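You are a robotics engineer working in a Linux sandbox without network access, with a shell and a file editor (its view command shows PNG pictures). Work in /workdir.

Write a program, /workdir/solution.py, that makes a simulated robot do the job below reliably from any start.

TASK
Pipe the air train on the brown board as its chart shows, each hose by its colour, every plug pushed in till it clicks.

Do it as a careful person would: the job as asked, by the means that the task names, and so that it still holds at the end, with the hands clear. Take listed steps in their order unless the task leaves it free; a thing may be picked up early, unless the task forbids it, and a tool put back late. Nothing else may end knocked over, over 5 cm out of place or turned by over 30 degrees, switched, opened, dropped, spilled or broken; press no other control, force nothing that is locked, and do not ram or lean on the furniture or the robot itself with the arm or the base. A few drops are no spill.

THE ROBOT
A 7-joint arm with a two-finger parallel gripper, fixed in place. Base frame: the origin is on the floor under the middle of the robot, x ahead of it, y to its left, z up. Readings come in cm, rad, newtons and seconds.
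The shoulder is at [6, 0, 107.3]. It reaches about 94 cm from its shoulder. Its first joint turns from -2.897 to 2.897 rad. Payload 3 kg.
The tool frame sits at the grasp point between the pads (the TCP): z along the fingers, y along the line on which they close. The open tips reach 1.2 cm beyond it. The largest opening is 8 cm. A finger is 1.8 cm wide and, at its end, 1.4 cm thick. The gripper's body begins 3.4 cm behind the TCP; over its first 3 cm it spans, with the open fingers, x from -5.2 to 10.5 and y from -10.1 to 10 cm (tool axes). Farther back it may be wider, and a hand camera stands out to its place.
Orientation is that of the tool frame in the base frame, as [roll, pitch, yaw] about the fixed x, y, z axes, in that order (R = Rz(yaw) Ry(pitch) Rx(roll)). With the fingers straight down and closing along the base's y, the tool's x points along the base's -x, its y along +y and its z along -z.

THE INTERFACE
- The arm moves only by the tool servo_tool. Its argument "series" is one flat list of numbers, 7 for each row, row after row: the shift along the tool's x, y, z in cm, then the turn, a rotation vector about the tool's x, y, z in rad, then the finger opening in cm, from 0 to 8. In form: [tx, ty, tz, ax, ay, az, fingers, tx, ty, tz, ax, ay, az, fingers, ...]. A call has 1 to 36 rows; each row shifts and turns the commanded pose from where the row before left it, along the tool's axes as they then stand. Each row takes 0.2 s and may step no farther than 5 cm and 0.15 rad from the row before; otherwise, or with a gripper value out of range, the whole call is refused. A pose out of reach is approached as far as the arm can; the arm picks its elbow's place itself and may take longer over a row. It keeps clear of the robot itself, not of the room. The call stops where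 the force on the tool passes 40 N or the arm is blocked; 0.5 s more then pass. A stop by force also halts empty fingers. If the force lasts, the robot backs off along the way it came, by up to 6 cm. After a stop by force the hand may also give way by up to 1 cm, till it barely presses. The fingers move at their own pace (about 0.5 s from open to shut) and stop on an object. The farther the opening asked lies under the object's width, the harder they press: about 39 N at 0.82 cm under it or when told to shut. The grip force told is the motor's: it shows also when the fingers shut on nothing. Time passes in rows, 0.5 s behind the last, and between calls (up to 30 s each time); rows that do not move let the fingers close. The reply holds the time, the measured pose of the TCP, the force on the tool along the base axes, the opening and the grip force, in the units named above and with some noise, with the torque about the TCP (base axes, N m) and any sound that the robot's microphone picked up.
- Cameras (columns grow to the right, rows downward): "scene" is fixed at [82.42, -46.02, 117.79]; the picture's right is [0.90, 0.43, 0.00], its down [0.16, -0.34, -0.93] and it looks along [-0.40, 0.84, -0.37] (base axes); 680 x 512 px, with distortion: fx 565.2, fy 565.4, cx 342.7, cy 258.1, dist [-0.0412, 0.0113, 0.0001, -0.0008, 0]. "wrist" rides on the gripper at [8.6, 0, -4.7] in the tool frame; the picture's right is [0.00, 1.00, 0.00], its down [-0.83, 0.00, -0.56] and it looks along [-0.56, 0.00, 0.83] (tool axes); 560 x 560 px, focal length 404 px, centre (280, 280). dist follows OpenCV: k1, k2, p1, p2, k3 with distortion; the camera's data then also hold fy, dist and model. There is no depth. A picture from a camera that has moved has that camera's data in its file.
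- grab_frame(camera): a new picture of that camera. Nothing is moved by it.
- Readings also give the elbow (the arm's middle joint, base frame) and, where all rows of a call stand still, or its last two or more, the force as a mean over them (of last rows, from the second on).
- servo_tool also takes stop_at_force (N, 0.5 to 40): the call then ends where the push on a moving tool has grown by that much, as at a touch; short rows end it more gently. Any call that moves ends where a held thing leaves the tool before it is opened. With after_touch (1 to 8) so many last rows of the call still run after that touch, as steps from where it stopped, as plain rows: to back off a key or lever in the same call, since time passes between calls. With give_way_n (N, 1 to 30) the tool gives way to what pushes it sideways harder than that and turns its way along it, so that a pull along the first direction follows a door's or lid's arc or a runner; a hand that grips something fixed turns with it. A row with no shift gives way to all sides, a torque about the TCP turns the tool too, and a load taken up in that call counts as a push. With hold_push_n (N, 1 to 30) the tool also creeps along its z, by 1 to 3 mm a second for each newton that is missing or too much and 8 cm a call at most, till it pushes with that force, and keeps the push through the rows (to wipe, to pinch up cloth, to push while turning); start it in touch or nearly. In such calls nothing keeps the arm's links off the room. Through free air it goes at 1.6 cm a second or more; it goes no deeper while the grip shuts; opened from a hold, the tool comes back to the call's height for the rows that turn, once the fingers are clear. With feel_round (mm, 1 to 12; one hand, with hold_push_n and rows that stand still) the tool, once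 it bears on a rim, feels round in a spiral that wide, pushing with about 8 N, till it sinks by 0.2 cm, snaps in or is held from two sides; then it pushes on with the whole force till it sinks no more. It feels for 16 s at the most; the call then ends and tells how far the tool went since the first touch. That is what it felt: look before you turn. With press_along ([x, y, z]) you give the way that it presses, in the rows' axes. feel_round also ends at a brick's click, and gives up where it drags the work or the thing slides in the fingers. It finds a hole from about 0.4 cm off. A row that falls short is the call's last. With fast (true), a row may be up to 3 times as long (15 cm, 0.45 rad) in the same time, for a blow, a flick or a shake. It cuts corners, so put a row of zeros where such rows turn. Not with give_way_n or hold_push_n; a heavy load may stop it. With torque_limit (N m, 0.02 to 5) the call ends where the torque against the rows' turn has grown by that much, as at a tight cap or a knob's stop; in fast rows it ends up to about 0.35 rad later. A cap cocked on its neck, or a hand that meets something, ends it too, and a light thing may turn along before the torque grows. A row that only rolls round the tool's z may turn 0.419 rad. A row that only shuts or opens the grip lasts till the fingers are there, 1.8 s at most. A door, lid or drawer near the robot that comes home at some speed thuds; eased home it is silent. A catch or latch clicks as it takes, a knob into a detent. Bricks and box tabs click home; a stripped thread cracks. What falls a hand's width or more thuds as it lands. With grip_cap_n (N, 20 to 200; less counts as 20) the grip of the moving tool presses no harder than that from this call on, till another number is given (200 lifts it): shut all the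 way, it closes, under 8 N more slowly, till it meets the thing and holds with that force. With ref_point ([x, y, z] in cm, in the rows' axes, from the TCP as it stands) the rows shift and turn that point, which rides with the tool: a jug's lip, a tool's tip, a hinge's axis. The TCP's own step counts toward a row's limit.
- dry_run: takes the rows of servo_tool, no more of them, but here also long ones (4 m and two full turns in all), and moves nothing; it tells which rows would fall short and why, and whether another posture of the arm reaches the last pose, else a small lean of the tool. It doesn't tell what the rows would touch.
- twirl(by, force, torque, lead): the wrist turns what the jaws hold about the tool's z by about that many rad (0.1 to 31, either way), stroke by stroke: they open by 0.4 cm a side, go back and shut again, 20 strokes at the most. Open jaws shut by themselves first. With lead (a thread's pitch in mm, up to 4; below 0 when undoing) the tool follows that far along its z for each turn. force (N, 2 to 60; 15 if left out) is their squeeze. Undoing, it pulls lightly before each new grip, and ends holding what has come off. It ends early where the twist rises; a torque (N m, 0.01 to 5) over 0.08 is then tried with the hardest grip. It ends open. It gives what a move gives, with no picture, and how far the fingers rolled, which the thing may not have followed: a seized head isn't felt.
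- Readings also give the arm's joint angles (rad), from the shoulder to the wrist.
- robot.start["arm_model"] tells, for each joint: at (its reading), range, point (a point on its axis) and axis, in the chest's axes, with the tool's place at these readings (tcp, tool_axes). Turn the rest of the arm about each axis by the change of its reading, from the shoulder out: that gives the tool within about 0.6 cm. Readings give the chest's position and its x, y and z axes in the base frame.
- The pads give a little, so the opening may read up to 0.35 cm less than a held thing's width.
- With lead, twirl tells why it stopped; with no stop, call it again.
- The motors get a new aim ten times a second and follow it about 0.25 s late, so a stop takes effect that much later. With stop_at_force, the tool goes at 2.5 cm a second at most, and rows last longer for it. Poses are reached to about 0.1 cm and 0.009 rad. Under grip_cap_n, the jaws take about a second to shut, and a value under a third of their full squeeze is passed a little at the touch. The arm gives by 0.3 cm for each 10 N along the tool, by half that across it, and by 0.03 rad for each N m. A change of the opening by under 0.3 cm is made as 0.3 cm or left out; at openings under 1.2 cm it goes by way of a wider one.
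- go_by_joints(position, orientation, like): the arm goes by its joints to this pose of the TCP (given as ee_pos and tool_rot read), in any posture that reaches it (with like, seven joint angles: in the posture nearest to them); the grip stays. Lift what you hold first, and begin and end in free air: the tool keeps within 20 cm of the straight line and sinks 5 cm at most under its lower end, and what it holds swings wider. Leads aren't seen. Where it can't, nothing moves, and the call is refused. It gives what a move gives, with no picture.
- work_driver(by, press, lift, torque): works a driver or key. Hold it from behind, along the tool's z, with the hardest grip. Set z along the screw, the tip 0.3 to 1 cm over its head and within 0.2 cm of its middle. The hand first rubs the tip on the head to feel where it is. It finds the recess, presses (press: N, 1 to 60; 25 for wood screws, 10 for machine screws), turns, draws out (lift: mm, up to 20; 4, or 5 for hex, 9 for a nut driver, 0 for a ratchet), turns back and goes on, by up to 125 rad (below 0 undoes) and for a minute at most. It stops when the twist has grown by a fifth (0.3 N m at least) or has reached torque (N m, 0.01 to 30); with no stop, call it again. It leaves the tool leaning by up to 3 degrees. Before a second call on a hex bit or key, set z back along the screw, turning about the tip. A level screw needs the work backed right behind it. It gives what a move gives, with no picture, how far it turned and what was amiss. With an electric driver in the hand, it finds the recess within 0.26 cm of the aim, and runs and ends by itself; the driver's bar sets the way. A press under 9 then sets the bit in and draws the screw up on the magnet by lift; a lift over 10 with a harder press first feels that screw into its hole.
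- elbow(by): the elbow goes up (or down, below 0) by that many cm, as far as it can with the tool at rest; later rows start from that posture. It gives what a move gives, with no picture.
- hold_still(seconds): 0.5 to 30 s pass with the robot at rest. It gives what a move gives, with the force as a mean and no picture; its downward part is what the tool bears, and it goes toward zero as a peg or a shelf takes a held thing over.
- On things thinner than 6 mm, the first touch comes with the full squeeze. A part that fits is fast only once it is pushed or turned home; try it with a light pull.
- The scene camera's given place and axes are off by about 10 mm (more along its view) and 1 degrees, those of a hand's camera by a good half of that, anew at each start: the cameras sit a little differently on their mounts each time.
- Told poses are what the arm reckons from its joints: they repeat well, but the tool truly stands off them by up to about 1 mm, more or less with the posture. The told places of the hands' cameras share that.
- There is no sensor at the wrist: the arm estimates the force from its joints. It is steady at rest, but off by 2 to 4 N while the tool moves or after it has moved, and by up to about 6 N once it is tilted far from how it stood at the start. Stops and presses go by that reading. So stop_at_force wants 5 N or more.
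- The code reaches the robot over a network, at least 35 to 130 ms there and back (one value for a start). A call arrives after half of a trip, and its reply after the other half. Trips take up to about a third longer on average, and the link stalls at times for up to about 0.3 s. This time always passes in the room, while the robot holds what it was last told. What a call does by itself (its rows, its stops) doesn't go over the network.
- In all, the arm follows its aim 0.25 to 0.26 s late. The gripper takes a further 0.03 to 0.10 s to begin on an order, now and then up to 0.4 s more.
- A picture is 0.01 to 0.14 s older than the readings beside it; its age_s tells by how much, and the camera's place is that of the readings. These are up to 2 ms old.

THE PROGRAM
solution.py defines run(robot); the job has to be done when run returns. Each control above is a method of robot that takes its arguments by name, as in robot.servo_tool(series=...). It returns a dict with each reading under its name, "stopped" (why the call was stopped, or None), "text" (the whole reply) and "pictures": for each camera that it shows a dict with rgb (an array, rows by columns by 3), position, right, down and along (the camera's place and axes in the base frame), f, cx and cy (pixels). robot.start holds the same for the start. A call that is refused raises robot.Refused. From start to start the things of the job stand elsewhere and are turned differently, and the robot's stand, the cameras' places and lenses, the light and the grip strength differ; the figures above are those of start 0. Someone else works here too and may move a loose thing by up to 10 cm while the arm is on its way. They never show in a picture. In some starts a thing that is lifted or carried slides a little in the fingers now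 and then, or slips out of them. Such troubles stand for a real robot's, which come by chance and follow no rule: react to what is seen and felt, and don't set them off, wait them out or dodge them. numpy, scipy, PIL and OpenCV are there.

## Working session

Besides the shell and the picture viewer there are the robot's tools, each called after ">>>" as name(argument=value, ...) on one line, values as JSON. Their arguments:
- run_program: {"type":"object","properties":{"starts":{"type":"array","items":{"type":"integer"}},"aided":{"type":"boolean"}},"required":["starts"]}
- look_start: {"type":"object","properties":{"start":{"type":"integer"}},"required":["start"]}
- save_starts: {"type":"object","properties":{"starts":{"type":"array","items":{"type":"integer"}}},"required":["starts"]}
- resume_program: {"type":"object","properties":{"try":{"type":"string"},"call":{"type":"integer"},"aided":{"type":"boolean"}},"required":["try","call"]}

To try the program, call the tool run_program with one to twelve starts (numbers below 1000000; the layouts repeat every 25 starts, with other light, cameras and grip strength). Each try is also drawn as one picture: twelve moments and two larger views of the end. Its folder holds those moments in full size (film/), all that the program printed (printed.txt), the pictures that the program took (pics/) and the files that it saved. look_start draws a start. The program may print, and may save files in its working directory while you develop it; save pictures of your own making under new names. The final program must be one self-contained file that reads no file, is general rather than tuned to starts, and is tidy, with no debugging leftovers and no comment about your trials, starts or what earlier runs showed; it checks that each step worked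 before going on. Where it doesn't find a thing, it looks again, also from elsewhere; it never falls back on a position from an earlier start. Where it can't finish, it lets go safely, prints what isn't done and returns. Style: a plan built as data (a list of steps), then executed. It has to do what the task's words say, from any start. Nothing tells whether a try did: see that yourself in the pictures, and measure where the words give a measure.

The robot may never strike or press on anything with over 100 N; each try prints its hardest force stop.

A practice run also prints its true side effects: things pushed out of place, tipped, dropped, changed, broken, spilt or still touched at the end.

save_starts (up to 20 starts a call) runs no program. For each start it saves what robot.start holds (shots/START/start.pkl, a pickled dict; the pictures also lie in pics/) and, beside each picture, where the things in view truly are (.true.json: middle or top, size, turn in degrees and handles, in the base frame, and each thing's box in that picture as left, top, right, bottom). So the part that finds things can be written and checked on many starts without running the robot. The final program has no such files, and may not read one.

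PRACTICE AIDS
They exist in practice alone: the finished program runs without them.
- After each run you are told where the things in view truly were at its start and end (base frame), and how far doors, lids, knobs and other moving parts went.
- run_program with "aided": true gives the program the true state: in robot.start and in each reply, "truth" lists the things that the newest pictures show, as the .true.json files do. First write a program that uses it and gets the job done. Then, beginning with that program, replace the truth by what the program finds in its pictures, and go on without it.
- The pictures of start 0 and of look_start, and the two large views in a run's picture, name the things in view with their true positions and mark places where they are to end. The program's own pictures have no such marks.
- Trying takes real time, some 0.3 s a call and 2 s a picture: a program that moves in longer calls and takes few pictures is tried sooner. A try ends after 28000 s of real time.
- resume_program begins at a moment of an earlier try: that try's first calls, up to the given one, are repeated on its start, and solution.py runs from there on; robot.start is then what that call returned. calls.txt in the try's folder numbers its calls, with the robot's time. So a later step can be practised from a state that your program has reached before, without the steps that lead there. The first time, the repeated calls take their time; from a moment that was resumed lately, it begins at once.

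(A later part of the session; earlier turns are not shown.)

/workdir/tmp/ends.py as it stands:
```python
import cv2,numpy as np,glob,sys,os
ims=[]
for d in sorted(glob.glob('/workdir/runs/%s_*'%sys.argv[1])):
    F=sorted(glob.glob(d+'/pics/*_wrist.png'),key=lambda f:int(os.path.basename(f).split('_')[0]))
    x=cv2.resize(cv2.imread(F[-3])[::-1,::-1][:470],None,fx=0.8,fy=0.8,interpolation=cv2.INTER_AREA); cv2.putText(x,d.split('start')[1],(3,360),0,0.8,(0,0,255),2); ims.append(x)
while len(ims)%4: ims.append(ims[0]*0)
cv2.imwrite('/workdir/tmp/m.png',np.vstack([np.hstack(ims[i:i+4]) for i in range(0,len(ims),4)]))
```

View /workdir/tmp/m.png

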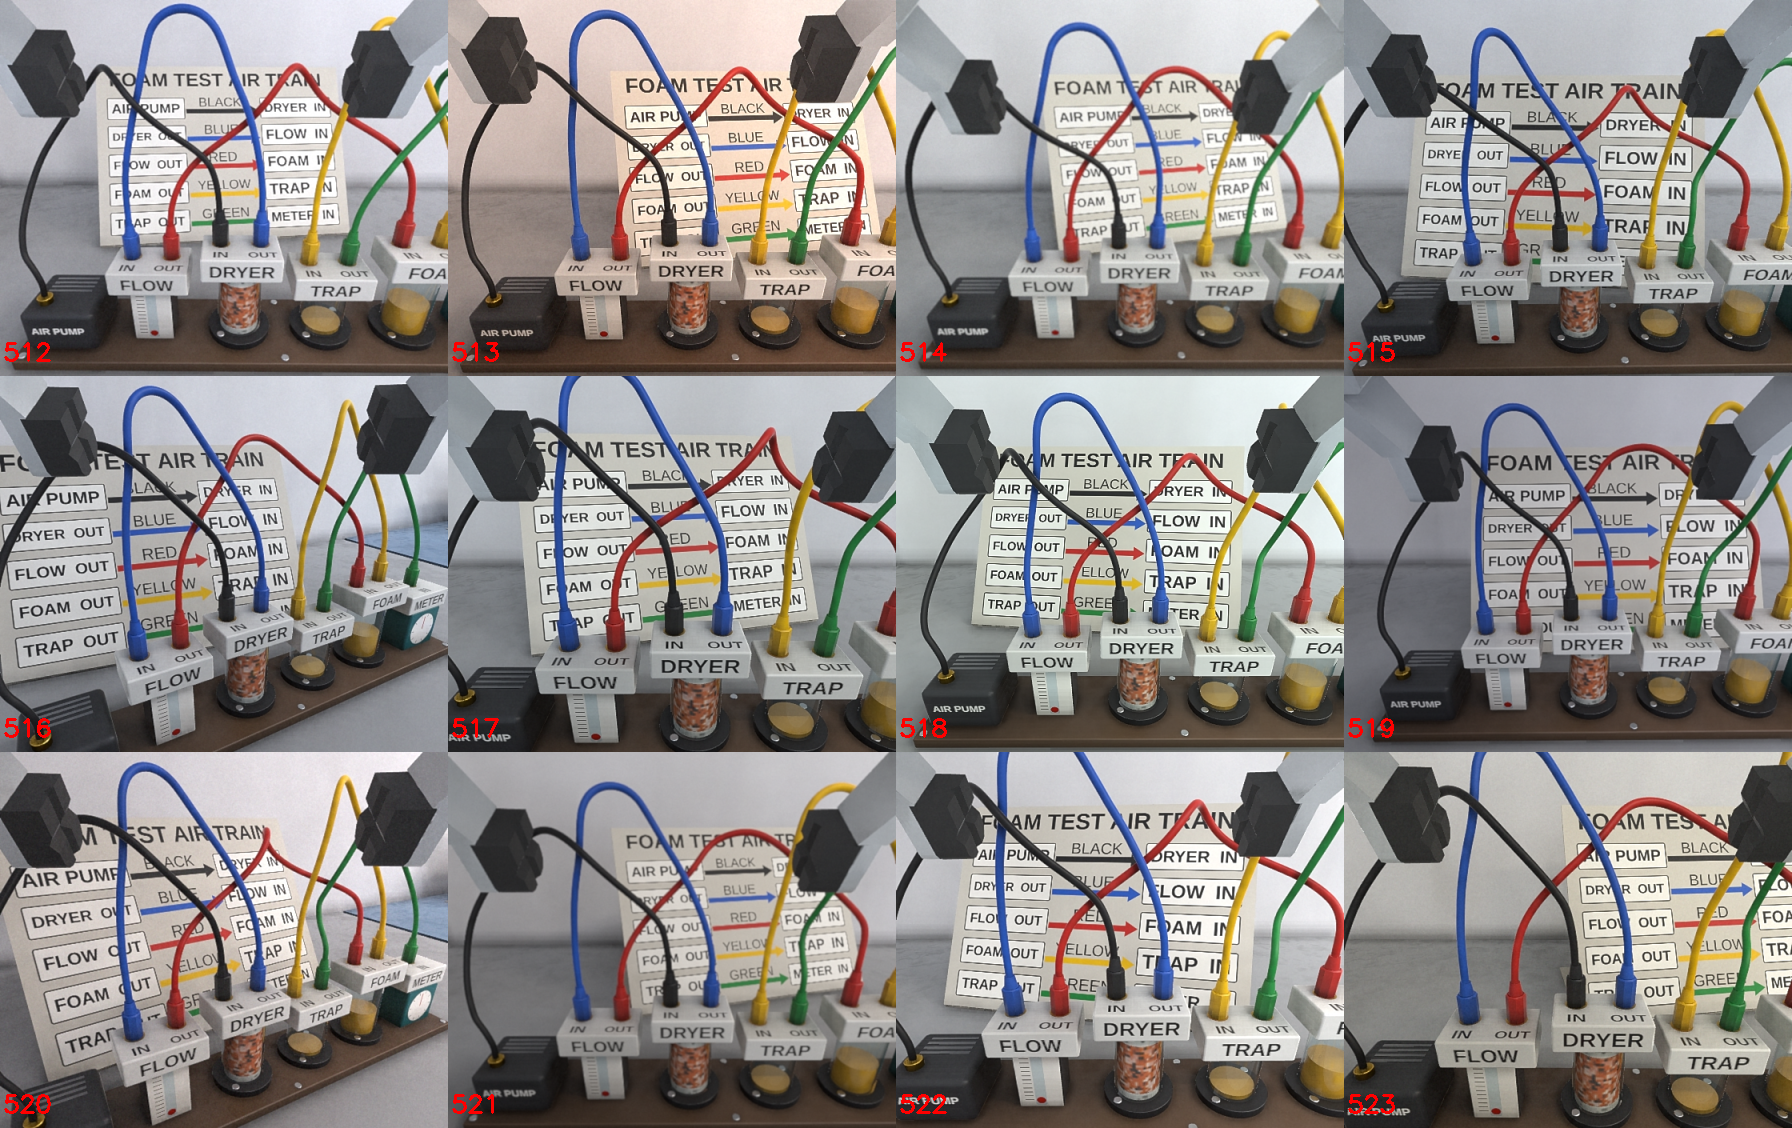

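>>> run_program(starts=[524,603,604,606,607,610,615,616,617,619,621,624], aided=false)

```text
start 524: the program ran to its end; ended at 860 s after 574 calls; force stops 0; side effects: none; picture: runs/044_start524/film.png
truly, at the start (base frame, cm): blue air hose middle [74.8, 20.3, 74.6]; blue hose plug middle [67.4, 11.3, 75.3], turned 41.0 degrees; blue hose plug middle [66.8, 13.6, 74.9], turned 30.0 degrees; red air hose middle [36.2, 43.9, 74.4]; red hose plug middle [44.6, 35.4, 74.7], turned 16.0 degrees; red hose plug middle [40.0, 33.6, 74.7], turned 20.0 degrees; yellow air hose middle [61.1, 14.8, 74.4]; yellow hose plug middle [52.0, 22.0, 74.7], turned -144.0 degrees; yellow hose plug middle [55.9, 24.9, 74.7], turned -156.0 degrees; green air hose middle [81.7, 9.8, 74.4]; green hose plug middle [78.2, -1.8, 74.7], turned -39.0 degrees; green hose plug middle [74.7, 1.7, 74.7], turned -29.0 degrees; black air hose middle [30.3, 65.7, 76.9]; black hose plug middle [17.3, 64.8, 74.7], turned -55.0 degrees
truly, at the end (base frame, cm): blue air hose middle [47.2, 46.9, 96.2]; blue hose plug middle [42.3, 50.5, 84.6], turned -140.0 degrees; blue hose plug middle [51.0, 41.7, 86.1], turned -139.0 degrees; red air hose middle [53.6, 40.9, 94.5]; red hose plug middle [45.0, 47.8, 84.6], turned -12.0 degrees; red hose plug middle [60.5, 32.3, 86.1], turned -3.0 degrees; yellow air hose middle [59.0, 35.1, 95.9]; yellow hose plug middle [63.2, 29.6, 86.1], turned 91.0 degrees; yellow hose plug middle [54.4, 38.3, 84.1], turned 99.0 degrees; green air hose middle [62.5, 31.0, 94.8]; green hose plug middle [67.9, 24.8, 84.1], turned 94.0 degrees; green hose plug middle [57.1, 35.6, 84.1], turned 89.0 degrees; black air hose middle [42.0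, 52.8, 92.5]; black hose plug middle [48.3, 44.4, 86.1], turned 32.0 degrees
red plug clicked into FOAM IN
red plug clicked into FLOW OUT
yellow plug clicked into FOAM OUT
yellow plug clicked into TRAP IN
green plug clicked into METER IN
green plug clicked into TRAP OUT
blue plug clicked into FLOW IN
blue plug clicked into DRYER OUT
black plug clicked into DRYER IN
all nine plugs are in

start 603: the program ran to its end; ended at 843 s after 600 calls; force stops 0; side effects: none; picture: runs/044_start603/film.png
truly, at the start (base frame, cm): blue air hose middle [65.6, 38.8, 74.4]; blue hose plug middle [62.1, 27.5, 74.7], turned -35.0 degrees; blue hose plug middle [58.3, 30.4, 74.7], turned -37.0 degrees; red air hose middle [14.6, 56.4, 74.4]; red hose plug middle [25.5, 51.7, 74.7], turned 49.0 degrees; red hose plug middle [22.2, 48.2, 74.7], turned 48.0 degrees; yellow air hose middle [41.3, 31.8, 74.4]; yellow hose plug middle [31.4, 38.4, 74.7], turned -142.0 degrees; yellow hose plug middle [35.4, 41.2, 74.7], turned -143.0 degrees; green air hose middle [65.7, 25.7, 74.4]; green hose plug middle [59.7, 15.5, 74.7], turned -49.0 degrees; green hose plug middle [56.6, 19.3, 74.7], turned -50.0 degrees; black air hose middle [14.8, 77.1, 76.9]; black hose plug middle [2.7, 70.7, 74.7], turned -57.0 degrees; air train chart middle [61.2, 68.1, 87.3], turned -29.0 degrees
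truly, at the end (base frame, cm): blue air hose middle [31.9, 61.0, 96.2]; blue hose plug middle [36.9, 55.9, 86.1], turned 94.0 degrees; blue hose plug middle [28.1, 64.6, 84.6], turned 90.0 degrees; red air hose middle [39.7, 55.3, 94.9]; red hose plug middle [46.4, 46.4, 86.1], turned 95.0 degrees; red hose plug middle [30.9, 61.9, 84.6], turned 88.0 degrees; yellow air hose middle [44.1, 49.1, 95.9]; yellow hose plug middle [49.1, 43.7, 86.1], turned 94.0 degrees; yellow hose plug middle [40.3, 52.5, 84.1], turned 90.0 degrees; green air hose middle [48.2, 45.2, 94.1]; green hose plug middle [53.8, 39.0, 84.1], turned 93.0 degrees; green hose plug middle [42.9, 49.7, 84.1], turned 67.0 degrees; black air hose middle [23.9, 65.2, 92.3]; black hose plug middle [34.2, 58.6, 86.1], turned 53.0 degrees
red plug clicked into FOAM IN
red plug clicked into FLOW OUT
yellow plug clicked into FOAM OUT
yellow plug clicked into TRAP IN
green plug clicked into METER IN
green plug clicked into TRAP OUT
blue plug clicked into DRYER OUT
blue plug clicked into FLOW IN
black plug clicked into DRYER IN
all nine plugs are in

start 604: the program ran to its end; ended at 1210 s after 860 calls; force stops 0; side effects: none; picture: runs/044_start604/film.png
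truly, at the start (base frame, cm): blue air hose middle [66.5, 9.2, 74.6]; blue hose plug middle [56.6, 2.5, 74.8], turned -49.0 degrees; blue hose plug middle [55.7, 7.5, 74.8], turned -68.0 degrees; red air hose middle [21.4, 43.4, 74.4]; red hose plug middle [28.2, 33.5, 74.7], turned 5.0 degrees; red hose plug middle [23.4, 32.7, 74.7], turned 10.0 degrees; yellow air hose middle [44.5, 21.1, 74.4]; yellow hose plug middle [33.5, 25.2, 74.7], turned -129.0 degrees; yellow hose plug middle [36.5, 29.0, 74.7], turned -133.0 degrees; green air hose middle [70.6, 2.4, 75.0]; green hose plug middle [68.4, -8.6, 75.0], turned 154.0 degrees; green hose plug middle [66.6, -7.6, 74.8], turned 159.0 degrees; black air hose middle [18.2, 59.2, 76.9]; black hose plug middle [5.2, 53.3, 74.7], turned -68.0 degrees; air train chart middle [49.0, 56.8, 87.3], turned -37.0 degrees
truly, at the end (base frame, cm): blue air hose middle [36.0, 41.9, 96.1]; blue hose plug middle [40.5, 38.2, 86.1], turned 86.0 degrees; blue hose plug middle [31.7, 46.9, 84.6], turned -52.0 degrees; red air hose middle [44.0, 38.3, 93.7]; red hose plug middle [34.4, 44.2, 84.6], turned -10.0 degrees; red hose plug middle [49.9, 28.7, 86.1], turned 3.0 degrees; yellow air hose middle [48.0, 31.5, 95.9]; yellow hose plug middle [52.6, 26.0, 86.1], turned 93.0 degrees; yellow hose plug middle [43.8, 34.8, 84.1], turned 99.0 degrees; green air hose middle [52.6, 26.5, 94.2]; green hose plug middle [46.5, 32.1, 84.1], turned -95.0 degrees; green hose plug middle [57.3, 21.3, 84.1], turned -58.0 degrees; black air hose middle [28.0, 49.2, 92.0]; black hose plug middle [37.7, 40.9, 86.1], turned 53.0 degrees
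red plug clicked into FOAM IN
red plug clicked into FLOW OUT
yellow plug clicked into FOAM OUT
yellow plug clicked into TRAP IN
green plug clicked into METER IN
green plug clicked into METER IN
green plug clicked into TRAP OUT
blue plug clicked into DRYER OUT
pipe the blue hose: a move ended early (stopped in row 1: the arm was blocked (arm near the robot's body); the commanded pose is now the measured one)
pipe the blue hose: a move ended early (stopped in row 4: the arm was blocked (arm near the robot's body); the commanded pose is now the measured one)
pipe the blue hose: a move ended early (stopped in row 1: the arm was blocked (arm near the robot's body); the commanded pose is now the measured one)
pipe the blue hose: a move ended early (stopped in row 2: the arm was blocked (arm near the robot's body); the commanded pose is now the measured one)
pipe the blue hose: a move ended early (stopped in row 2: the arm was blocked (arm near the robot's body); the commanded pose is now the measured one)
pipe the blue hose: a move ended early (stopped in row 1: the arm was blocked (arm near the robot's body); the commanded pose is now the measured one)
pipe the blue hose: a move ended early (stopped in row 1: the arm was blocked (arm near the robot's body); the commanded pose is now the measured one)
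black plug clicked into DRYER IN
blue plug clicked into FLOW IN
all nine plugs are in

start 606: the program ran to its end; ended at 974 s after 658 calls; force stops 0; side effects: none; picture: runs/044_start606/film.png
truly, at the start (base frame, cm): blue air hose middle [75.1, 15.5, 74.4]; blue hose plug middle [72.6, 4.6, 74.8], turned -95.0 degrees; blue hose plug middle [68.2, 6.4, 74.8], turned -101.0 degrees; red air hose middle [31.5, 33.8, 74.4]; red hose plug middle [40.8, 26.4, 74.7], turned 34.0 degrees; red hose plug middle [36.6, 23.9, 74.7], turned 32.0 degrees; yellow air hose middle [62.5, 7.6, 74.4]; yellow hose plug middle [53.1, 13.1, 74.7], turned -122.0 degrees; yellow hose plug middle [56.0, 17.1, 74.7], turned 116.0 degrees; green air hose middle [79.1, 7.6, 74.4]; green hose plug middle [80.1, -4.2, 74.7], turned -14.0 degrees; green hose plug middle [75.4, -2.8, 74.7], turned -13.0 degrees; black air hose middle [30.1, 56.8, 76.9]; black hose plug middle [18.0, 52.1, 74.7], turned -56.0 degrees; air train chart middle [58.4, 57.4, 87.3], turned -46.0 degrees
truly, at the end (base frame, cm): blue air hose middle [45.7, 38.8, 95.6]; blue hose plug middle [42.3, 43.4, 84.6], turned -10.0 degrees; blue hose plug middle [51.0, 34.7, 86.1], turned -8.0 degrees; red air hose middle [54.9, 34.9, 94.2]; red hose plug middle [60.5, 25.2, 86.1], turned 95.0 degrees; red hose plug middle [45.0, 40.7, 84.6], turned 62.0 degrees; yellow air hose middle [58.4, 27.7, 94.7]; yellow hose plug middle [54.5, 31.2, 84.1], turned 58.0 degrees; yellow hose plug middle [63.2, 22.5, 86.1], turned 46.0 degrees; green air hose middle [62.5, 23.7, 94.8]; green hose plug middle [67.9, 17.8, 84.1], turned 94.0 degrees; green hose plug middle [57.1, 28.5, 84.1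], turned 92.0 degrees; black air hose middle [39.8, 44.6, 92.8]; black hose plug middle [48.3, 37.3, 86.1], turned 49.0 degrees
red plug clicked into FOAM IN
red plug clicked into FLOW OUT
yellow plug clicked into FOAM OUT
yellow plug clicked into TRAP IN
green plug clicked into METER IN
green plug clicked into TRAP OUT
blue plug clicked into DRYER OUT
blue plug clicked into FLOW IN
black plug clicked into DRYER IN
all nine plugs are in

start 607: the program ran to its end; ended at 977 s after 640 calls; force stops 0; side effects: none; picture: runs/044_start607/film.png
truly, at the start (base frame, cm): blue air hose middle [80.5, 16.8, 74.6]; blue hose plug middle [71.3, 9.3, 74.8], turned 28.0 degrees; blue hose plug middle [70.0, 13.6, 74.8], turned 29.0 degrees; red air hose middle [28.3, 45.0, 74.4]; red hose plug middle [35.8, 35.5, 74.7], turned 3.0 degrees; red hose plug middle [31.0, 34.9, 74.7], turned 8.0 degrees; yellow air hose middle [45.5, 18.4, 74.4]; yellow hose plug middle [35.9, 25.4, 74.7], turned -145.0 degrees; yellow hose plug middle [40.0, 28.1, 74.7], turned -145.0 degrees; green air hose middle [77.5, 12.0, 74.7]; green hose plug middle [77.3, 0.2, 74.8], turned -11.0 degrees; green hose plug middle [72.4, 2.0, 74.8], turned -17.0 degrees; black air hose middle [24.3, 60.5, 77.0]
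truly, at the end (base frame, cm): blue air hose middle [43.3, 43.6, 95.1]; blue hose plug middle [38.8, 46.9, 84.6], turned 136.0 degrees; blue hose plug middle [47.5, 38.2, 86.1], turned 163.0 degrees; red air hose middle [50.1, 38.6, 94.5]; red hose plug middle [57.0, 28.7, 86.1], turned 90.0 degrees; red hose plug middle [41.5, 44.3, 84.6], turned 86.0 degrees; yellow air hose middle [54.7, 31.5, 95.9]; yellow hose plug middle [59.7, 26.0, 86.1], turned 94.0 degrees; yellow hose plug middle [50.9, 34.8, 84.1], turned 95.0 degrees; green air hose middle [59.1, 28.3, 94.2]; green hose plug middle [64.4, 21.3, 84.1], turned 90.0 degrees; green hose plug middle [53.5, 32.1, 84.1], turned 70.0 degrees; black air hose middle [37.3, 49.0, 93.0]; black hose plug middle [44.8, 40.9, 86.1], turned 51.0 degrees
red plug clicked into FOAM IN
red plug clicked into FLOW OUT
yellow plug clicked into FOAM OUT
yellow plug clicked into TRAP IN
green plug clicked into METER IN
green plug clicked into TRAP OUT
blue plug clicked into DRYER OUT
blue plug clicked into FLOW IN
black plug clicked into DRYER IN
all nine plugs are in

start 610: the program ran to its end; ended at 1002 s after 655 calls; force stops 0; side effects: none; picture: runs/044_start610/film.png
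truly, at the start (base frame, cm): blue air hose middle [69.2, 18.7, 74.4]; blue hose plug middle [61.9, 9.4, 74.7], turned -57.0 degrees; blue hose plug middle [59.4, 13.6, 74.8], turned -158.0 degrees; red air hose middle [21.3, 40.1, 74.4]; red hose plug middle [31.3, 33.8, 74.7], turned 40.0 degrees; red hose plug middle [27.4, 30.8, 74.7], turned 39.0 degrees; yellow air hose middle [51.2, 14.7, 74.4]; yellow hose plug middle [40.7, 17.6, 74.7], turned -108.0 degrees; yellow hose plug middle [42.5, 22.2, 74.7], turned -149.0 degrees; green air hose middle [66.5, 7.6, 74.4]; green hose plug middle [61.5, -3.2, 74.7], turned -44.0 degrees; green hose plug middle [58.1, 0.3, 74.7], turned -45.0 degrees; black air hose middle [18.7, 60.8, 76.9]; black hose plug middle [4.9, 57.9, 74.7], turned -66.0 degrees; air train chart middle [55.4, 58.9, 87.3], turned -46.0 degrees
truly, at the end (base frame, cm): blue air hose middle [35.7, 43.6, 96.2]; blue hose plug middle [40.4, 38.2, 86.1], turned 94.0 degrees; blue hose plug middle [31.7, 46.9, 84.6], turned 82.0 degrees; red air hose middle [43.7, 37.8, 94.2]; red hose plug middle [34.4, 44.2, 84.6], turned -12.0 degrees; red hose plug middle [49.9, 28.7, 86.1], turned 0.0 degrees; yellow air hose middle [48.4, 31.9, 94.7]; yellow hose plug middle [43.9, 34.8, 84.1], turned 58.0 degrees; yellow hose plug middle [52.6, 26.0, 86.1], turned 46.0 degrees; green air hose middle [52.0, 27.9, 94.3]; green hose plug middle [57.3, 21.3, 84.1], turned 94.0 degrees; green hose plug middle [46.5, 32.1, 84.1], turned 77.0 degrees; black air hose middle [30.1, 49.1, 92.8]; black hose plug middle [37.7, 40.9, 86.1], turned 51.0 degrees
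red plug clicked into FOAM IN
red plug clicked into FLOW OUT
yellow plug clicked into FOAM OUT
yellow plug clicked into TRAP IN
green plug clicked into METER IN
green plug clicked into TRAP OUT
blue plug clicked into DRYER OUT
blue plug clicked into FLOW IN
black plug clicked into DRYER IN
all nine plugs are in

start 615: the program ran to its end; ended at 941 s after 636 calls; force stops 0; side effects: none; picture: runs/044_start615/film.png
truly, at the start (base frame, cm): blue air hose middle [77.9, 18.0, 74.4]; blue hose plug middle [69.1, 10.1, 74.7], turned -66.0 degrees; blue hose plug middle [67.3, 14.6, 74.7], turned -68.0 degrees; red air hose middle [28.0, 45.3, 74.4]; red hose plug middle [38.7, 40.1, 74.7], turned 46.0 degrees; red hose plug middle [35.1, 36.8, 74.7], turned 45.0 degrees; yellow air hose middle [57.6, 15.0, 74.4]; yellow hose plug middle [48.7, 22.8, 74.7], turned -149.0 degrees; yellow hose plug middle [52.9, 25.1, 74.7], turned -150.0 degrees; green air hose middle [83.3, 8.0, 74.4]; green hose plug middle [76.7, -1.9, 74.7], turned -52.0 degrees; green hose plug middle [73.8, 2.1, 74.7], turned -53.0 degrees; black air hose middle [27.0, 64.0, 77.0]; black hose plug middle [12.2, 60.6, 74.7], turned -63.0 degrees; air train chart middle [61.1, 58.5, 87.3], turned -51.0 degrees
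truly, at the end (base frame, cm): blue air hose middle [46.0, 46.7, 96.2]; blue hose plug middle [51.0, 41.7, 86.1], turned 94.0 degrees; blue hose plug middle [42.3, 50.5, 84.6], turned 94.0 degrees; red air hose middle [54.0, 40.7, 94.8]; red hose plug middle [45.0, 47.8, 84.6], turned -47.0 degrees; red hose plug middle [60.5, 32.3, 86.1], turned -64.0 degrees; yellow air hose middle [58.1, 34.9, 95.9]; yellow hose plug middle [63.2, 29.6, 86.1], turned 94.0 degrees; yellow hose plug middle [54.5, 38.3, 84.1], turned 101.0 degrees; green air hose middle [62.3, 30.7, 94.0]; green hose plug middle [67.9, 24.8, 84.1], turned 93.0 degrees; green hose plug middle [57.1, 35.6, 84.1], turned 75.0 degrees; black air hose middle [39.4, 52.0, 92.9]; black hose plug middle [48.3, 44.4, 86.1], turned 50.0 degrees
red plug clicked into FOAM IN
red plug clicked into FOAM IN
red plug clicked into FLOW OUT
yellow plug clicked into FOAM OUT
yellow plug clicked into TRAP IN
green plug clicked into METER IN
green plug clicked into TRAP OUT
blue plug clicked into DRYER OUT
blue plug clicked into FLOW IN
black plug clicked into DRYER IN
all nine plugs are in

start 616: the program ran to its end; ended at 882 s after 604 calls; force stops 0; side effects: none; picture: runs/044_start616/film.png
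truly, at the start (base frame, cm): blue air hose middle [71.4, 12.2, 74.4]; blue hose plug middle [64.2, 2.8, 74.7], turned -55.0 degrees; blue hose plug middle [61.6, 6.9, 74.7], turned -57.0 degrees; red air hose middle [17.9, 36.9, 74.4]; red hose plug middle [29.7, 35.7, 74.7], turned 66.0 degrees; red hose plug middle [27.5, 31.4, 74.7], turned 66.0 degrees; yellow air hose middle [41.5, 19.2, 74.4]; yellow hose plug middle [31.4, 25.4, 74.7], turned -140.0 degrees; yellow hose plug middle [35.3, 28.4, 74.7], turned -140.0 degrees; green air hose middle [78.8, 7.3, 74.4]; green hose plug middle [75.1, -3.9, 74.7], turned -36.0 degrees; green hose plug middle [71.3, -0.9, 74.7], turned -37.0 degrees; black air hose middle [23.8, 58.3, 76.9]; black hose plug middle [11.5, 56.7, 74.7], turned -53.0 degrees
truly, at the end (base frame, cm): blue air hose middle [39.9, 40.4, 96.2]; blue hose plug middle [44.0, 34.6, 86.1], turned 72.0 degrees; blue hose plug middle [35.2, 43.4, 84.6], turned 67.0 degrees; red air hose middle [46.2, 34.4, 95.0]; red hose plug middle [53.4, 25.2, 86.1], turned 98.0 degrees; red hose plug middle [37.9, 40.7, 84.6], turned 70.0 degrees; yellow air hose middle [51.0, 27.8, 95.9]; yellow hose plug middle [56.1, 22.5, 86.1], turned 94.0 degrees; yellow hose plug middle [47.4, 31.3, 84.1], turned 95.0 degrees; green air hose middle [55.4, 23.7, 94.8]; green hose plug middle [60.9, 17.8, 84.1], turned 96.0 degrees; green hose plug middle [50.1, 28.6, 84.1], turned 88.0 degrees; black air hose middle [34.5, 45.9, 92.5]; black hose plug middle [41.2, 37.4, 86.1], turned 49.0 degrees
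red plug clicked into FOAM IN
red plug clicked into FLOW OUT
yellow plug clicked into FOAM OUT
yellow plug clicked into TRAP IN
green plug clicked into METER IN
green plug clicked into TRAP OUT
blue plug clicked into DRYER OUT
blue plug clicked into FLOW IN
black plug clicked into DRYER IN
all nine plugs are in

start 617: the program ran to its end; ended at 1012 s after 707 calls; force stops 0; side effects: none; picture: runs/044_start617/film.png
truly, at the start (base frame, cm): blue air hose middle [59.1, 18.6, 74.4]; blue hose plug middle [52.9, 8.5, 74.7], turned -50.0 degrees; blue hose plug middle [50.5, 11.8, 74.7], turned -47.0 degrees; red air hose middle [20.3, 46.2, 74.4]; red hose plug middle [28.2, 37.0, 74.7], turned 5.0 degrees; red hose plug middle [23.4, 36.2, 74.7], turned 10.0 degrees; yellow air hose middle [44.0, 16.3, 74.4]; yellow hose plug middle [34.4, 22.1, 74.7], turned -142.0 degrees; yellow hose plug middle [38.2, 25.1, 74.7], turned -138.0 degrees; green air hose middle [68.7, 13.3, 74.4]; green hose plug middle [67.2, 1.5, 74.7], turned -26.0 degrees; green hose plug middle [62.9, 3.8, 74.7], turned -27.0 degrees; black air hose middle [15.8, 65.5, 76.9]; black hose plug middle [2.5, 64.4, 74.7], turned -56.0 degrees
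truly, at the end (base frame, cm): blue air hose middle [32.2, 48.1, 94.7]; blue hose plug middle [36.9, 41.8, 86.1], turned 62.0 degrees; blue hose plug middle [28.2, 50.4, 84.6], turned -46.0 degrees; red air hose middle [38.8, 42.1, 94.6]; red hose plug middle [46.4, 32.3, 86.1], turned 122.0 degrees; red hose plug middle [30.9, 47.8, 84.6], turned 95.0 degrees; yellow air hose middle [44.3, 34.6, 95.6]; yellow hose plug middle [49.1, 29.6, 86.1], turned 95.0 degrees; yellow hose plug middle [40.3, 38.3, 84.1], turned 99.0 degrees; green air hose middle [48.3, 30.8, 94.8]; green hose plug middle [53.8, 24.8, 84.1], turned 96.0 degrees; green hose plug middle [43.0, 35.6, 84.1], turned 88.0 degrees; black air hose middle [29.7, 52.8, 91.6]; black hose plug middle [34.2, 44.4, 86.1], turned 52.0 degrees
red plug clicked into FOAM IN
red plug clicked into FOAM IN
red plug clicked into FLOW OUT
yellow plug clicked into FOAM OUT
yellow plug clicked into TRAP IN
green plug clicked into METER IN
green plug clicked into TRAP OUT
blue plug clicked into DRYER OUT
blue plug clicked into FLOW IN
black plug clicked into DRYER IN
all nine plugs are in

start 619: the program ran to its end; ended at 971 s after 650 calls; force stops 0; side effects: none; picture: runs/044_start619/film.png
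truly, at the start (base frame, cm): blue air hose middle [65.1, -52.8, 74.4]; blue hose plug middle [56.1, -45.3, 74.7], turned 144.0 degrees; blue hose plug middle [58.2, -44.6, 74.7], turned -136.0 degrees; red air hose middle [55.2, 2.0, 74.4]; red hose plug middle [54.7, -9.9, 74.7], turned -20.0 degrees; red hose plug middle [50.2, -8.0, 74.7], turned -22.0 degrees; yellow air hose middle [55.6, -29.7, 74.4]; yellow hose plug middle [51.9, -18.5, 74.7], turned -180.0 degrees; yellow hose plug middle [56.8, -18.7, 74.7], turned 179.0 degrees; green air hose middle [59.6, -53.5, 75.0]; green hose plug middle [51.3, -61.0, 74.9], turned 51.0 degrees; green hose plug middle [50.2, -58.5, 74.8], turned -128.0 degrees; black air hose middle [67.6, 18.8, 76.9]; black hose plug middle [56.8, 26.1, 74.7], turned -109.0 degrees
truly, at the end (base frame, cm): blue air hose middle [66.7, -4.4, 96.1]; blue hose plug middle [65.6, -11.6, 86.1], turned 48.0 degrees; blue hose plug middle [65.6, 0.8, 84.6], turned 37.0 degrees; red air hose middle [66.9, -14.0, 94.9]; red hose plug middle [65.6, -25.0, 86.1], turned -35.0 degrees; red hose plug middle [65.6, -3.0, 84.6], turned -47.0 degrees; yellow air hose middle [65.8, -21.4, 95.9]; yellow hose plug middle [65.6, -28.8, 86.1], turned 47.0 degrees; yellow hose plug middle [65.6, -16.4, 84.1], turned 48.0 degrees; green air hose middle [65.0, -28.5, 94.3]; green hose plug middle [65.6, -20.2, 84.1], turned -147.0 degrees; green hose plug middle [65.6, -35.5, 84.1], turned -132.0 degrees; black air hose middle [66.6, 3.1, 92.6]; black hose plug middle [65.6, -7.8, 86.1], turned 5.0 degrees
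red plug clicked into FLOW OUT
red plug clicked into FOAM IN
yellow plug clicked into FOAM OUT
yellow plug clicked into TRAP IN
green plug clicked into METER IN
green plug clicked into TRAP OUT
blue plug clicked into DRYER OUT
blue plug clicked into FLOW IN
black plug clicked into DRYER IN
all nine plugs are in

start 621: the program ran to its end; ended at 833 s after 576 calls; force stops 0; side effects: none; picture: runs/044_start621/film.png
truly, at the start (base frame, cm): blue air hose middle [67.1, -36.4, 74.4]; blue hose plug middle [55.6, -38.0, 74.7], turned -101.0 degrees; blue hose plug middle [56.3, -36.1, 74.7], turned -87.0 degrees; red air hose middle [58.8, 14.2, 74.4]; red hose plug middle [60.4, 2.4, 74.7], turned -10.0 degrees; red hose plug middle [55.6, 3.5, 74.7], turned -12.0 degrees; yellow air hose middle [60.1, -26.5, 74.4]; yellow hose plug middle [55.5, -15.5, 74.7], turned 179.0 degrees; yellow hose plug middle [60.4, -15.5, 74.7], turned -174.0 degrees; green air hose middle [71.4, -43.7, 74.4]; green hose plug middle [62.1, -51.0, 74.7], turned -71.0 degrees; green hose plug middle [60.7, -46.4, 74.7], turned -71.0 degrees; black air hose middle [70.5, 31.0, 77.0]; black hose plug middle [58.6, 39.6, 74.7], turned -108.0 degrees
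truly, at the end (base frame, cm): blue air hose middle [71.3, 5.1, 96.2]; blue hose plug middle [70.6, -1.6, 86.1], turned -47.0 degrees; blue hose plug middle [70.6, 10.8, 84.6], turned -46.0 degrees; red air hose middle [71.4, -3.8, 95.1]; red hose plug middle [70.6, -15.0, 86.1], turned -41.0 degrees; red hose plug middle [70.6, 7.0, 84.6], turned -49.0 degrees; yellow air hose middle [70.7, -11.5, 95.9]; yellow hose plug middle [70.6, -18.8, 86.1], turned 47.0 degrees; yellow hose plug middle [70.6, -6.4, 84.1], turned 55.0 degrees; green air hose middle [71.1, -17.4, 94.8]; green hose plug middle [70.6, -25.5, 84.1], turned 48.0 degrees; green hose plug middle [70.6, -10.2, 84.1], turned 43.0 degrees; black air hose middle [71.7, 13.0, 92.8]; black hose plug middle [70.6, 2.2, 86.1], turned 2.0 degrees
red plug clicked into FLOW OUT
red plug clicked into FOAM IN
yellow plug clicked into FOAM OUT
yellow plug clicked into TRAP IN
green plug clicked into METER IN
green plug clicked into TRAP OUT
blue plug clicked into FLOW IN
blue plug clicked into DRYER OUT
black plug clicked into DRYER IN
all nine plugs are in

start 624: the program ran to its end; ended at 882 s after 582 calls; force stops 0; side effects: none; picture: runs/044_start624/film.png
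truly, at the start (base frame, cm): blue air hose middle [74.8, 20.3, 74.6]; blue hose plug middle [67.4, 11.3, 75.3], turned 41.0 degrees; blue hose plug middle [66.8, 13.6, 74.9], turned 30.0 degrees; red air hose middle [36.2, 43.9, 74.4]; red hose plug middle [44.6, 35.4, 74.7], turned 16.0 degrees; red hose plug middle [40.0, 33.6, 74.7], turned 20.0 degrees; yellow air hose middle [61.1, 14.8, 74.4]; yellow hose plug middle [52.0, 22.0, 74.7], turned -144.0 degrees; yellow hose plug middle [55.9, 24.9, 74.7], turned -156.0 degrees; green air hose middle [81.7, 9.8, 74.4]; green hose plug middle [78.2, -1.8, 74.7], turned -39.0 degrees; green hose plug middle [74.7, 1.7, 74.7], turned -29.0 degrees; black air hose middle [30.3, 65.7, 76.9]; black hose plug middle [17.3, 64.8, 74.7], turned -55.0 degrees
truly, at the end (base frame, cm): blue air hose middle [47.3, 46.9, 96.2]; blue hose plug middle [42.3, 50.5, 84.6], turned -143.0 degrees; blue hose plug middle [51.0, 41.7, 86.1], turned -153.0 degrees; red air hose middle [53.6, 40.9, 94.5]; red hose plug middle [45.0, 47.8, 84.6], turned -15.0 degrees; red hose plug middle [60.5, 32.3, 86.1], turned -1.0 degrees; yellow air hose middle [59.0, 35.1, 95.9]; yellow hose plug middle [63.2, 29.6, 86.1], turned 92.0 degrees; yellow hose plug middle [54.4, 38.3, 84.1], turned 99.0 degrees; green air hose middle [62.6, 31.0, 94.7]; green hose plug middle [67.9, 24.8, 84.1], turned 97.0 degrees; green hose plug middle [57.1, 35.6, 84.1], turned 87.0 degrees; black air hose middle [42.1, 52.9, 92.4]; black hose plug middle [48.3, 44.4, 86.1], turned 31.0 degrees
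red plug clicked into FOAM IN
red plug clicked into FLOW OUT
yellow plug clicked into FOAM OUT
yellow plug clicked into TRAP IN
green plug clicked into METER IN
green plug clicked into TRAP OUT
blue plug clicked into FLOW IN
blue plug clicked into DRYER OUT
black plug clicked into DRYER IN
all nine plugs are in
```

```bash
cd /workdir && python tmp/ends.py 044 && ls runs/044_start604/pics | wc -l && ls runs/044_start604/film && awk '{printf "%s:%s:%s ", $1,$2,substr($4,1,5)} END{print ""}' runs/044_start604/calls.txt | fold -w 4000 | tail -3 | cut -c1-4000 | head -2
```

```text
280
00_0s.png
01_35s.png
02_100s.png
03_148s.png
04_208s.png
05_287s.png
06_407s.png
07_558s.png
08_764s.png
09_894s.png
10_1048s.png
11_1210s.png
2:390.3:grab_ 263:392.7:go_by 264:393.8:hold_ 265:393.9:grab_ 266:406.9:servo 267:408.6:go_by 268:409.7:hold_ 269:409.8:grab_ 270:412.2:servo 271:413.9:servo 272:414.9:servo 273:416.5:servo 274:417.7:go_by 275:422.3:servo 276:423.2:servo 277:425.0:servo 278:426.1:servo 279:428.3:go_by 280:429.4:hold_ 281:429.5:grab_ 282:430.9:go_by 283:432.1:hold_ 284:432.1:grab_ 285:434.5:go_by 286:435.7:hold_ 287:435.8:grab_ 288:440.5:servo 289:442.5:go_by 290:444.6:go_by 291:446.0:go_by 292:447.1:hold_ 293:447.2:grab_ 294:449.7:servo 295:451.2:servo 296:452.2:servo 297:453.4:hold_ 298:453.4:grab_ 299:455.2:servo 300:456.9:go_by 301:458.4:go_by 302:459.5:go_by 303:460.9:go_by 304:462.1:go_by 305:463.0:go_by 306:464.2:hold_ 307:464.2:grab_ 308:467.1:servo 309:468.2:hold_ 310:468.3:grab_ 311:469.6:servo 312:470.4:servo 313:473.1:servo 314:474.9:servo 315:476.3:servo 316:478.2:servo 317:479.4:servo 318:481.0:go_by 319:482.5:go_by 320:484.6:go_by 321:485.8:hold_ 322:485.8:grab_ 323:487.9:go_by 324:489.0:hold_ 325:489.1:grab_ 326:491.4:go_by 327:492.5:go_by 328:493.7:hold_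 329:493.7:grab_ 330:498.2:servo 331:500.3:go_by 332:502.6:servo 333:504.4:servo 334:505.4:servo 335:508.2:servo 336:509.5:go_by 337:510.6:go_by 338:511.8:go_by 339:512.8:go_by 340:513.7:go_by 341:514.6:go_by 342:515.8:hold_ 343:516.0:grab_ 344:518.8:servo 345:520.0:hold_ 346:520.0:grab_ 347:521.2:servo 348:522.0:servo 349:524.3:servo 350:526.1:servo 351:527.5:servo 352:529.4:servo 353:530.6:servo 354:531.7:go_by 355:533.1:go_by 356:534.1:go_by 357:535.2:hold_ 358:535.3:grab_ 359:537.8:go_by 360:538.9:hold_ 361:539.0:grab_ 362:541.1:go_by 363:542.3:hold_ 364:542.3:grab_ 365:545.7:servo 366:548.5:go_by 367:550.0:go_by 368:551.1:hold_ 369:551.2:grab_ 370:553.7:servo 371:555.5:servo 372:556.4:servo 373:557.6:hold_ 374:557.6:grab_ 375:559.0:servo 376:560.0:go_by 377:561.9:go_by 378:563.0:go_by 379:563.9:go_by 380:565.0:go_by 381:566.1:go_by 382:567.0:go_by 383:568.2:hold_ 384:568.3:grab_ 385:571.0:servo 386:572.2:hold_ 387:572.2:grab_ 388:573.4:servo 389:574.2:servo 390:576.5:servo 391:578.3:servo 392:580.1:servo 393:582.1:servo 394:583.2:servo 395:585.4:go_by 396:587.2:go_by 397:588.4:hold_ 398:588.4:grab_ 399:589.9:go_by 400:591.1:hold_ 401:591.1:grab_ 402:593.5:go_by 403:594.6:hold_ 404:594.6:grab_ 405:598.0:servo 406:600.3:go_by 407:602.6:go_by 408:603.7:go_by 409:604.9:hold_ 410:604.9:grab_ 411:607.4:servo 412:609.0:servo 413:610.0:servo 414:611.1:hold_ 415:611.2:grab_ 416:613.0:servo 417:614.5:go_by 418:616.3:go_by 419:618.0:go_by 420:619.9:go_by 421:621.7:go_by 422:622.7:go_by 423:623.9:hold_ 424:623.9:grab_ 425:626.7:servo 426:627.8:hold_ 427:627.9:grab_ 428:629.1:servo 429:629.9:servo 430:631.9:servo 431:633.3:servo 432:635.0:servo 433:637.0:servo 434:639.8:servo 435:641.9:servo 436:643.9:servo 437:646.3:servo 438:647.8:go_by 439:649.2:go_by 440:650.6:go_by 441:652.5:go_by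 442:653.6:hold_ 443:653.7:grab_ 444:655.4:go_by 445:658.3:go_by 446:660.3:go_by 447:661.5:hold_ 448:661.5:grab_ 449:664.2:go_by 450:665.5:go_by 451:667.6:servo 452:668.8:hold_ 453:668.9:grab_ 454:672.2:servo 455:673.0:servo 456:674.0:servo 457:675.7:servo 458:676.7:servo 459:679.1:go_by 460:680.5:go_by 461:681.6:hold_ 462:681.7:grab_ 463:684.2:go_by 464:685.4:hold_ 465:685.4:grab_ 466:688.0:go_by 467:689.4:go_by 468:691.5:servo 469:692.7:hold_ 470:692.7:grab_ 471:695.8:servo 472:697.7:servo 473:698.6:servo 474:699.8:servo 475:700.8:servo 476:702.9:go_by 477:704.9:go_by 478:706.0:hold_ 479:706.1:grab_ 480:708.6:go_by 481:709.8:hold_ 482:709.8:grab_ 483:712.6:go_by 484:713.9:go_by 485:716.1:servo 486:717.2:hold_ 487:717.3:grab_ 488:720.3:servo 489:721.2:servo 490:722.2:servo 491:723.9:servo 492:724.9:servo 493:727.3:go_by 494:728.7:go_by 495:729.9:hold_ 496:729.9:grab_ 497:732.5:go_by 498:733.6:hold_ 499:733.7:grab_ 500:736.2:go_by 501:737.6:go_by 502:739.7:servo 503:740.9:hold_ 504:740.9:grab_ 505:744.1:servo 506:745.2:servo 507:746.2:servo 508:747.9:servo 509:748.9:servo 510:751.3:go_by 511:752.8:go_by 51
2:753.9:hold_ 513:754.0:grab_ 514:756.5:go_by 515:757.6:hold_ 516:757.7:grab_ 517:760.2:go_by 518:761.6:go_by 519:763.7:servo 520:764.9:hold_ 521:765.0:grab_ 522:768.2:servo 523:769.2:servo 524:770.6:servo 525:772.3:servo 526:773.3:servo 527:775.6:go_by 528:777.1:go_by 529:778.3:hold_ 530:778.3:grab_ 531:780.8:go_by 532:782.0:hold_ 533:782.0:grab_ 534:784.6:go_by 535:785.9:go_by 536:788.1:servo 537:789.3:hold_ 538:789.3:grab_ 539:792.4:servo 540:793.3:servo 541:794.3:servo 542:796.0:servo 543:797.0:servo 544:799.4:go_by 545:800.8:go_by 546:802.0:hold_ 547:802.0:grab_ 548:804.6:go_by 549:805.7:hold_ 550:805.8:grab_ 551:808.3:go_by 552:809.7:go_by 553:811.8:servo 554:812.9:hold_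 555:813.0:grab_ 556:816.2:servo 557:817.1:servo 558:818.1:servo 559:819.8:servo 560:820.8:servo 561:823.2:go_by 562:825.4:go_by 563:826.7:go_by 564:827.9:hold_ 565:828.0:grab_ 566:829.9:go_by 567:831.0:hold_ 568:831.1:grab_ 569:833.6:go_by 570:834.8:hold_ 571:834.8:grab_ 572:841.3:servo 573:843.6:go_by 574:845.1:go_by 575:846.3:hold_ 576:846.3:grab_ 577:848.8:servo 578:850.4:servo 579:851.4:servo 580:852.5:hold_ 581:852.5:grab_ 582:854.5:servo 583:855.9:go_by 584:857.6:go_by 585:859.1:go_by 586:860.0:go_by 587:861.8:go_by 588:863.5:go_by 589:864.4:go_by 590:865.5:hold_ 591:865.6:grab_ 592:868.3:servo 593:869.5:hold_ 594:869.5:grab_ 595:870.8:servo 596:871.6:servo 597:873.9:servo 598:875.7:servo 599:877.6:servo 600:879.0:servo 601:881.0:servo 602:882.1:go_by 603:883.4:go_by 604:884.5:go_by 605:886.9:servo 606:888.4:servo 607:889.4:servo 608:891.1:servo 609:892.5:servo 610:894.5:servo 611:895.8:go_by 612:896.8:go_by 613:899.2:servo 614:900.7:servo 615:901.9:servo 616:903.7:servo 617:905.5:servo 618:907.4:servo 619:908.4:go_by 620:910.8:servo 621:912.3:servo 622:913.7:servo 623:915.5:servo 624:917.3:servo 625:919.2:servo 626:920.4:go_by 627:921.4:go_by 628:922.3:go_by 629:924.6:servo 630:926.2:servo 631:927.2:servo 632:929.0:servo 633:930.3:servo 634:932.3:servo 635:933.3:go_by 636:935.7:servo 637:937.2:servo 638:938.2:servo 639:939.9:servo 640:941.3:servo 641:943.3:servo 642:944.4:go_by 643:946.8:servo 644:948.5:servo 645:949.5:servo 646:951.2:servo 647:952.6:servo 648:954.6:servo 649:955.7:go_by 650:958.0:servo 651:959.8:servo 652:960.8:servo 653:962.5:servo 654:964.2:servo 655:966.2:servo 656:967.3:go_by 657:969.7:servo 658:971.5:servo 659:972.4:servo 660:974.2:servo 661:975.6:servo 662:977.5:servo 663:978.7:servo 664:980.8:go_by 665:983.6:go_by 666:985.5:go_by 667:986.5:go_by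 668:987.7:hold_ 669:987.7:grab_ 670:989.5:go_by 671:991.1:go_by 672:992.7:go_by 673:994.4:go_by 674:996.6:go_by 675:997.7:go_by 676:998.9:hold_ 677:998.9:grab_ 678:1000.8:go_by 679:1002.6:go_by 680:1004.1:go_by 681:1006.6:go_by 682:1007.7:hold_ 683:1007.8:grab_ 684:1010.5:go_by 685:1012.8:go_by 686:1013.9:hold_ 687:1014.0:grab_ 688:1016.1:go_by 689:1018.1:go_by 690:1019.3:hold_ 691:1019.3:grab_ 692:1021.6:go_by 693:1022.8:hold_ 694:1022.8:grab_ 695:1025.3:go_by 696:1026.5:hold_ 697:1026.5:grab_ 698:1028.1:go_by 699:1029.2:hold_ 700:1029.3:grab_ 701:1031.3:go_by 702:1033.3:go_by 703:1034.5:hold_ 704:1034.5:grab_ 705:1037.3:go_by 706:1038.9:go_by 707:1040.1:hold_ 708:1040.1:grab_ 709:1042.2:go_by 710:1044.3:go_by 711:1046.4:go_by 712:1047.5:hold_ 713:1047.6:grab_ 714:1050.2:go_by 715:1051.5:go_by 716:1053.8:servo 717:1055.0:hold_ 718:1055.0:grab_ 719:1057.6:servo 720:1060.5:go_by 721:1062.4:go_by 722:1064.5:go_by 723:1066.1:go_by 724:1067.3:hold_ 725:1067.3:grab_ 726:1069.8:servo 727:1071.4:servo 728:1072.3:servo 729:1073.5:hold_ 730:1073.5:grab_ 731:1074.9:servo 732:1075.8:go_by 733:1077.4:go_by 734:1078.5:go_by 735:1080.7:go_by 736:1081.6:go_by 737:1082.7:hold_ 738:1082.8:grab_ 739:1085.6:servo 740:1086.7:hold_ 741:1086.8:grab_ 742:1088.0:servo 743:1088.7:servo 744:1090.8:servo 745:1092.1:servo 746:1095.5:servo 747:1096.3:servo 748:1098.0:servo 749:1099.7:servo 750:1101.7:servo 751:1102.8:servo 752:1105.2:go_by 753:1106.7:go_by 754:1109.4:go_by 755:1110.5:hold_ 756:1110.6:grab_ 757
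```

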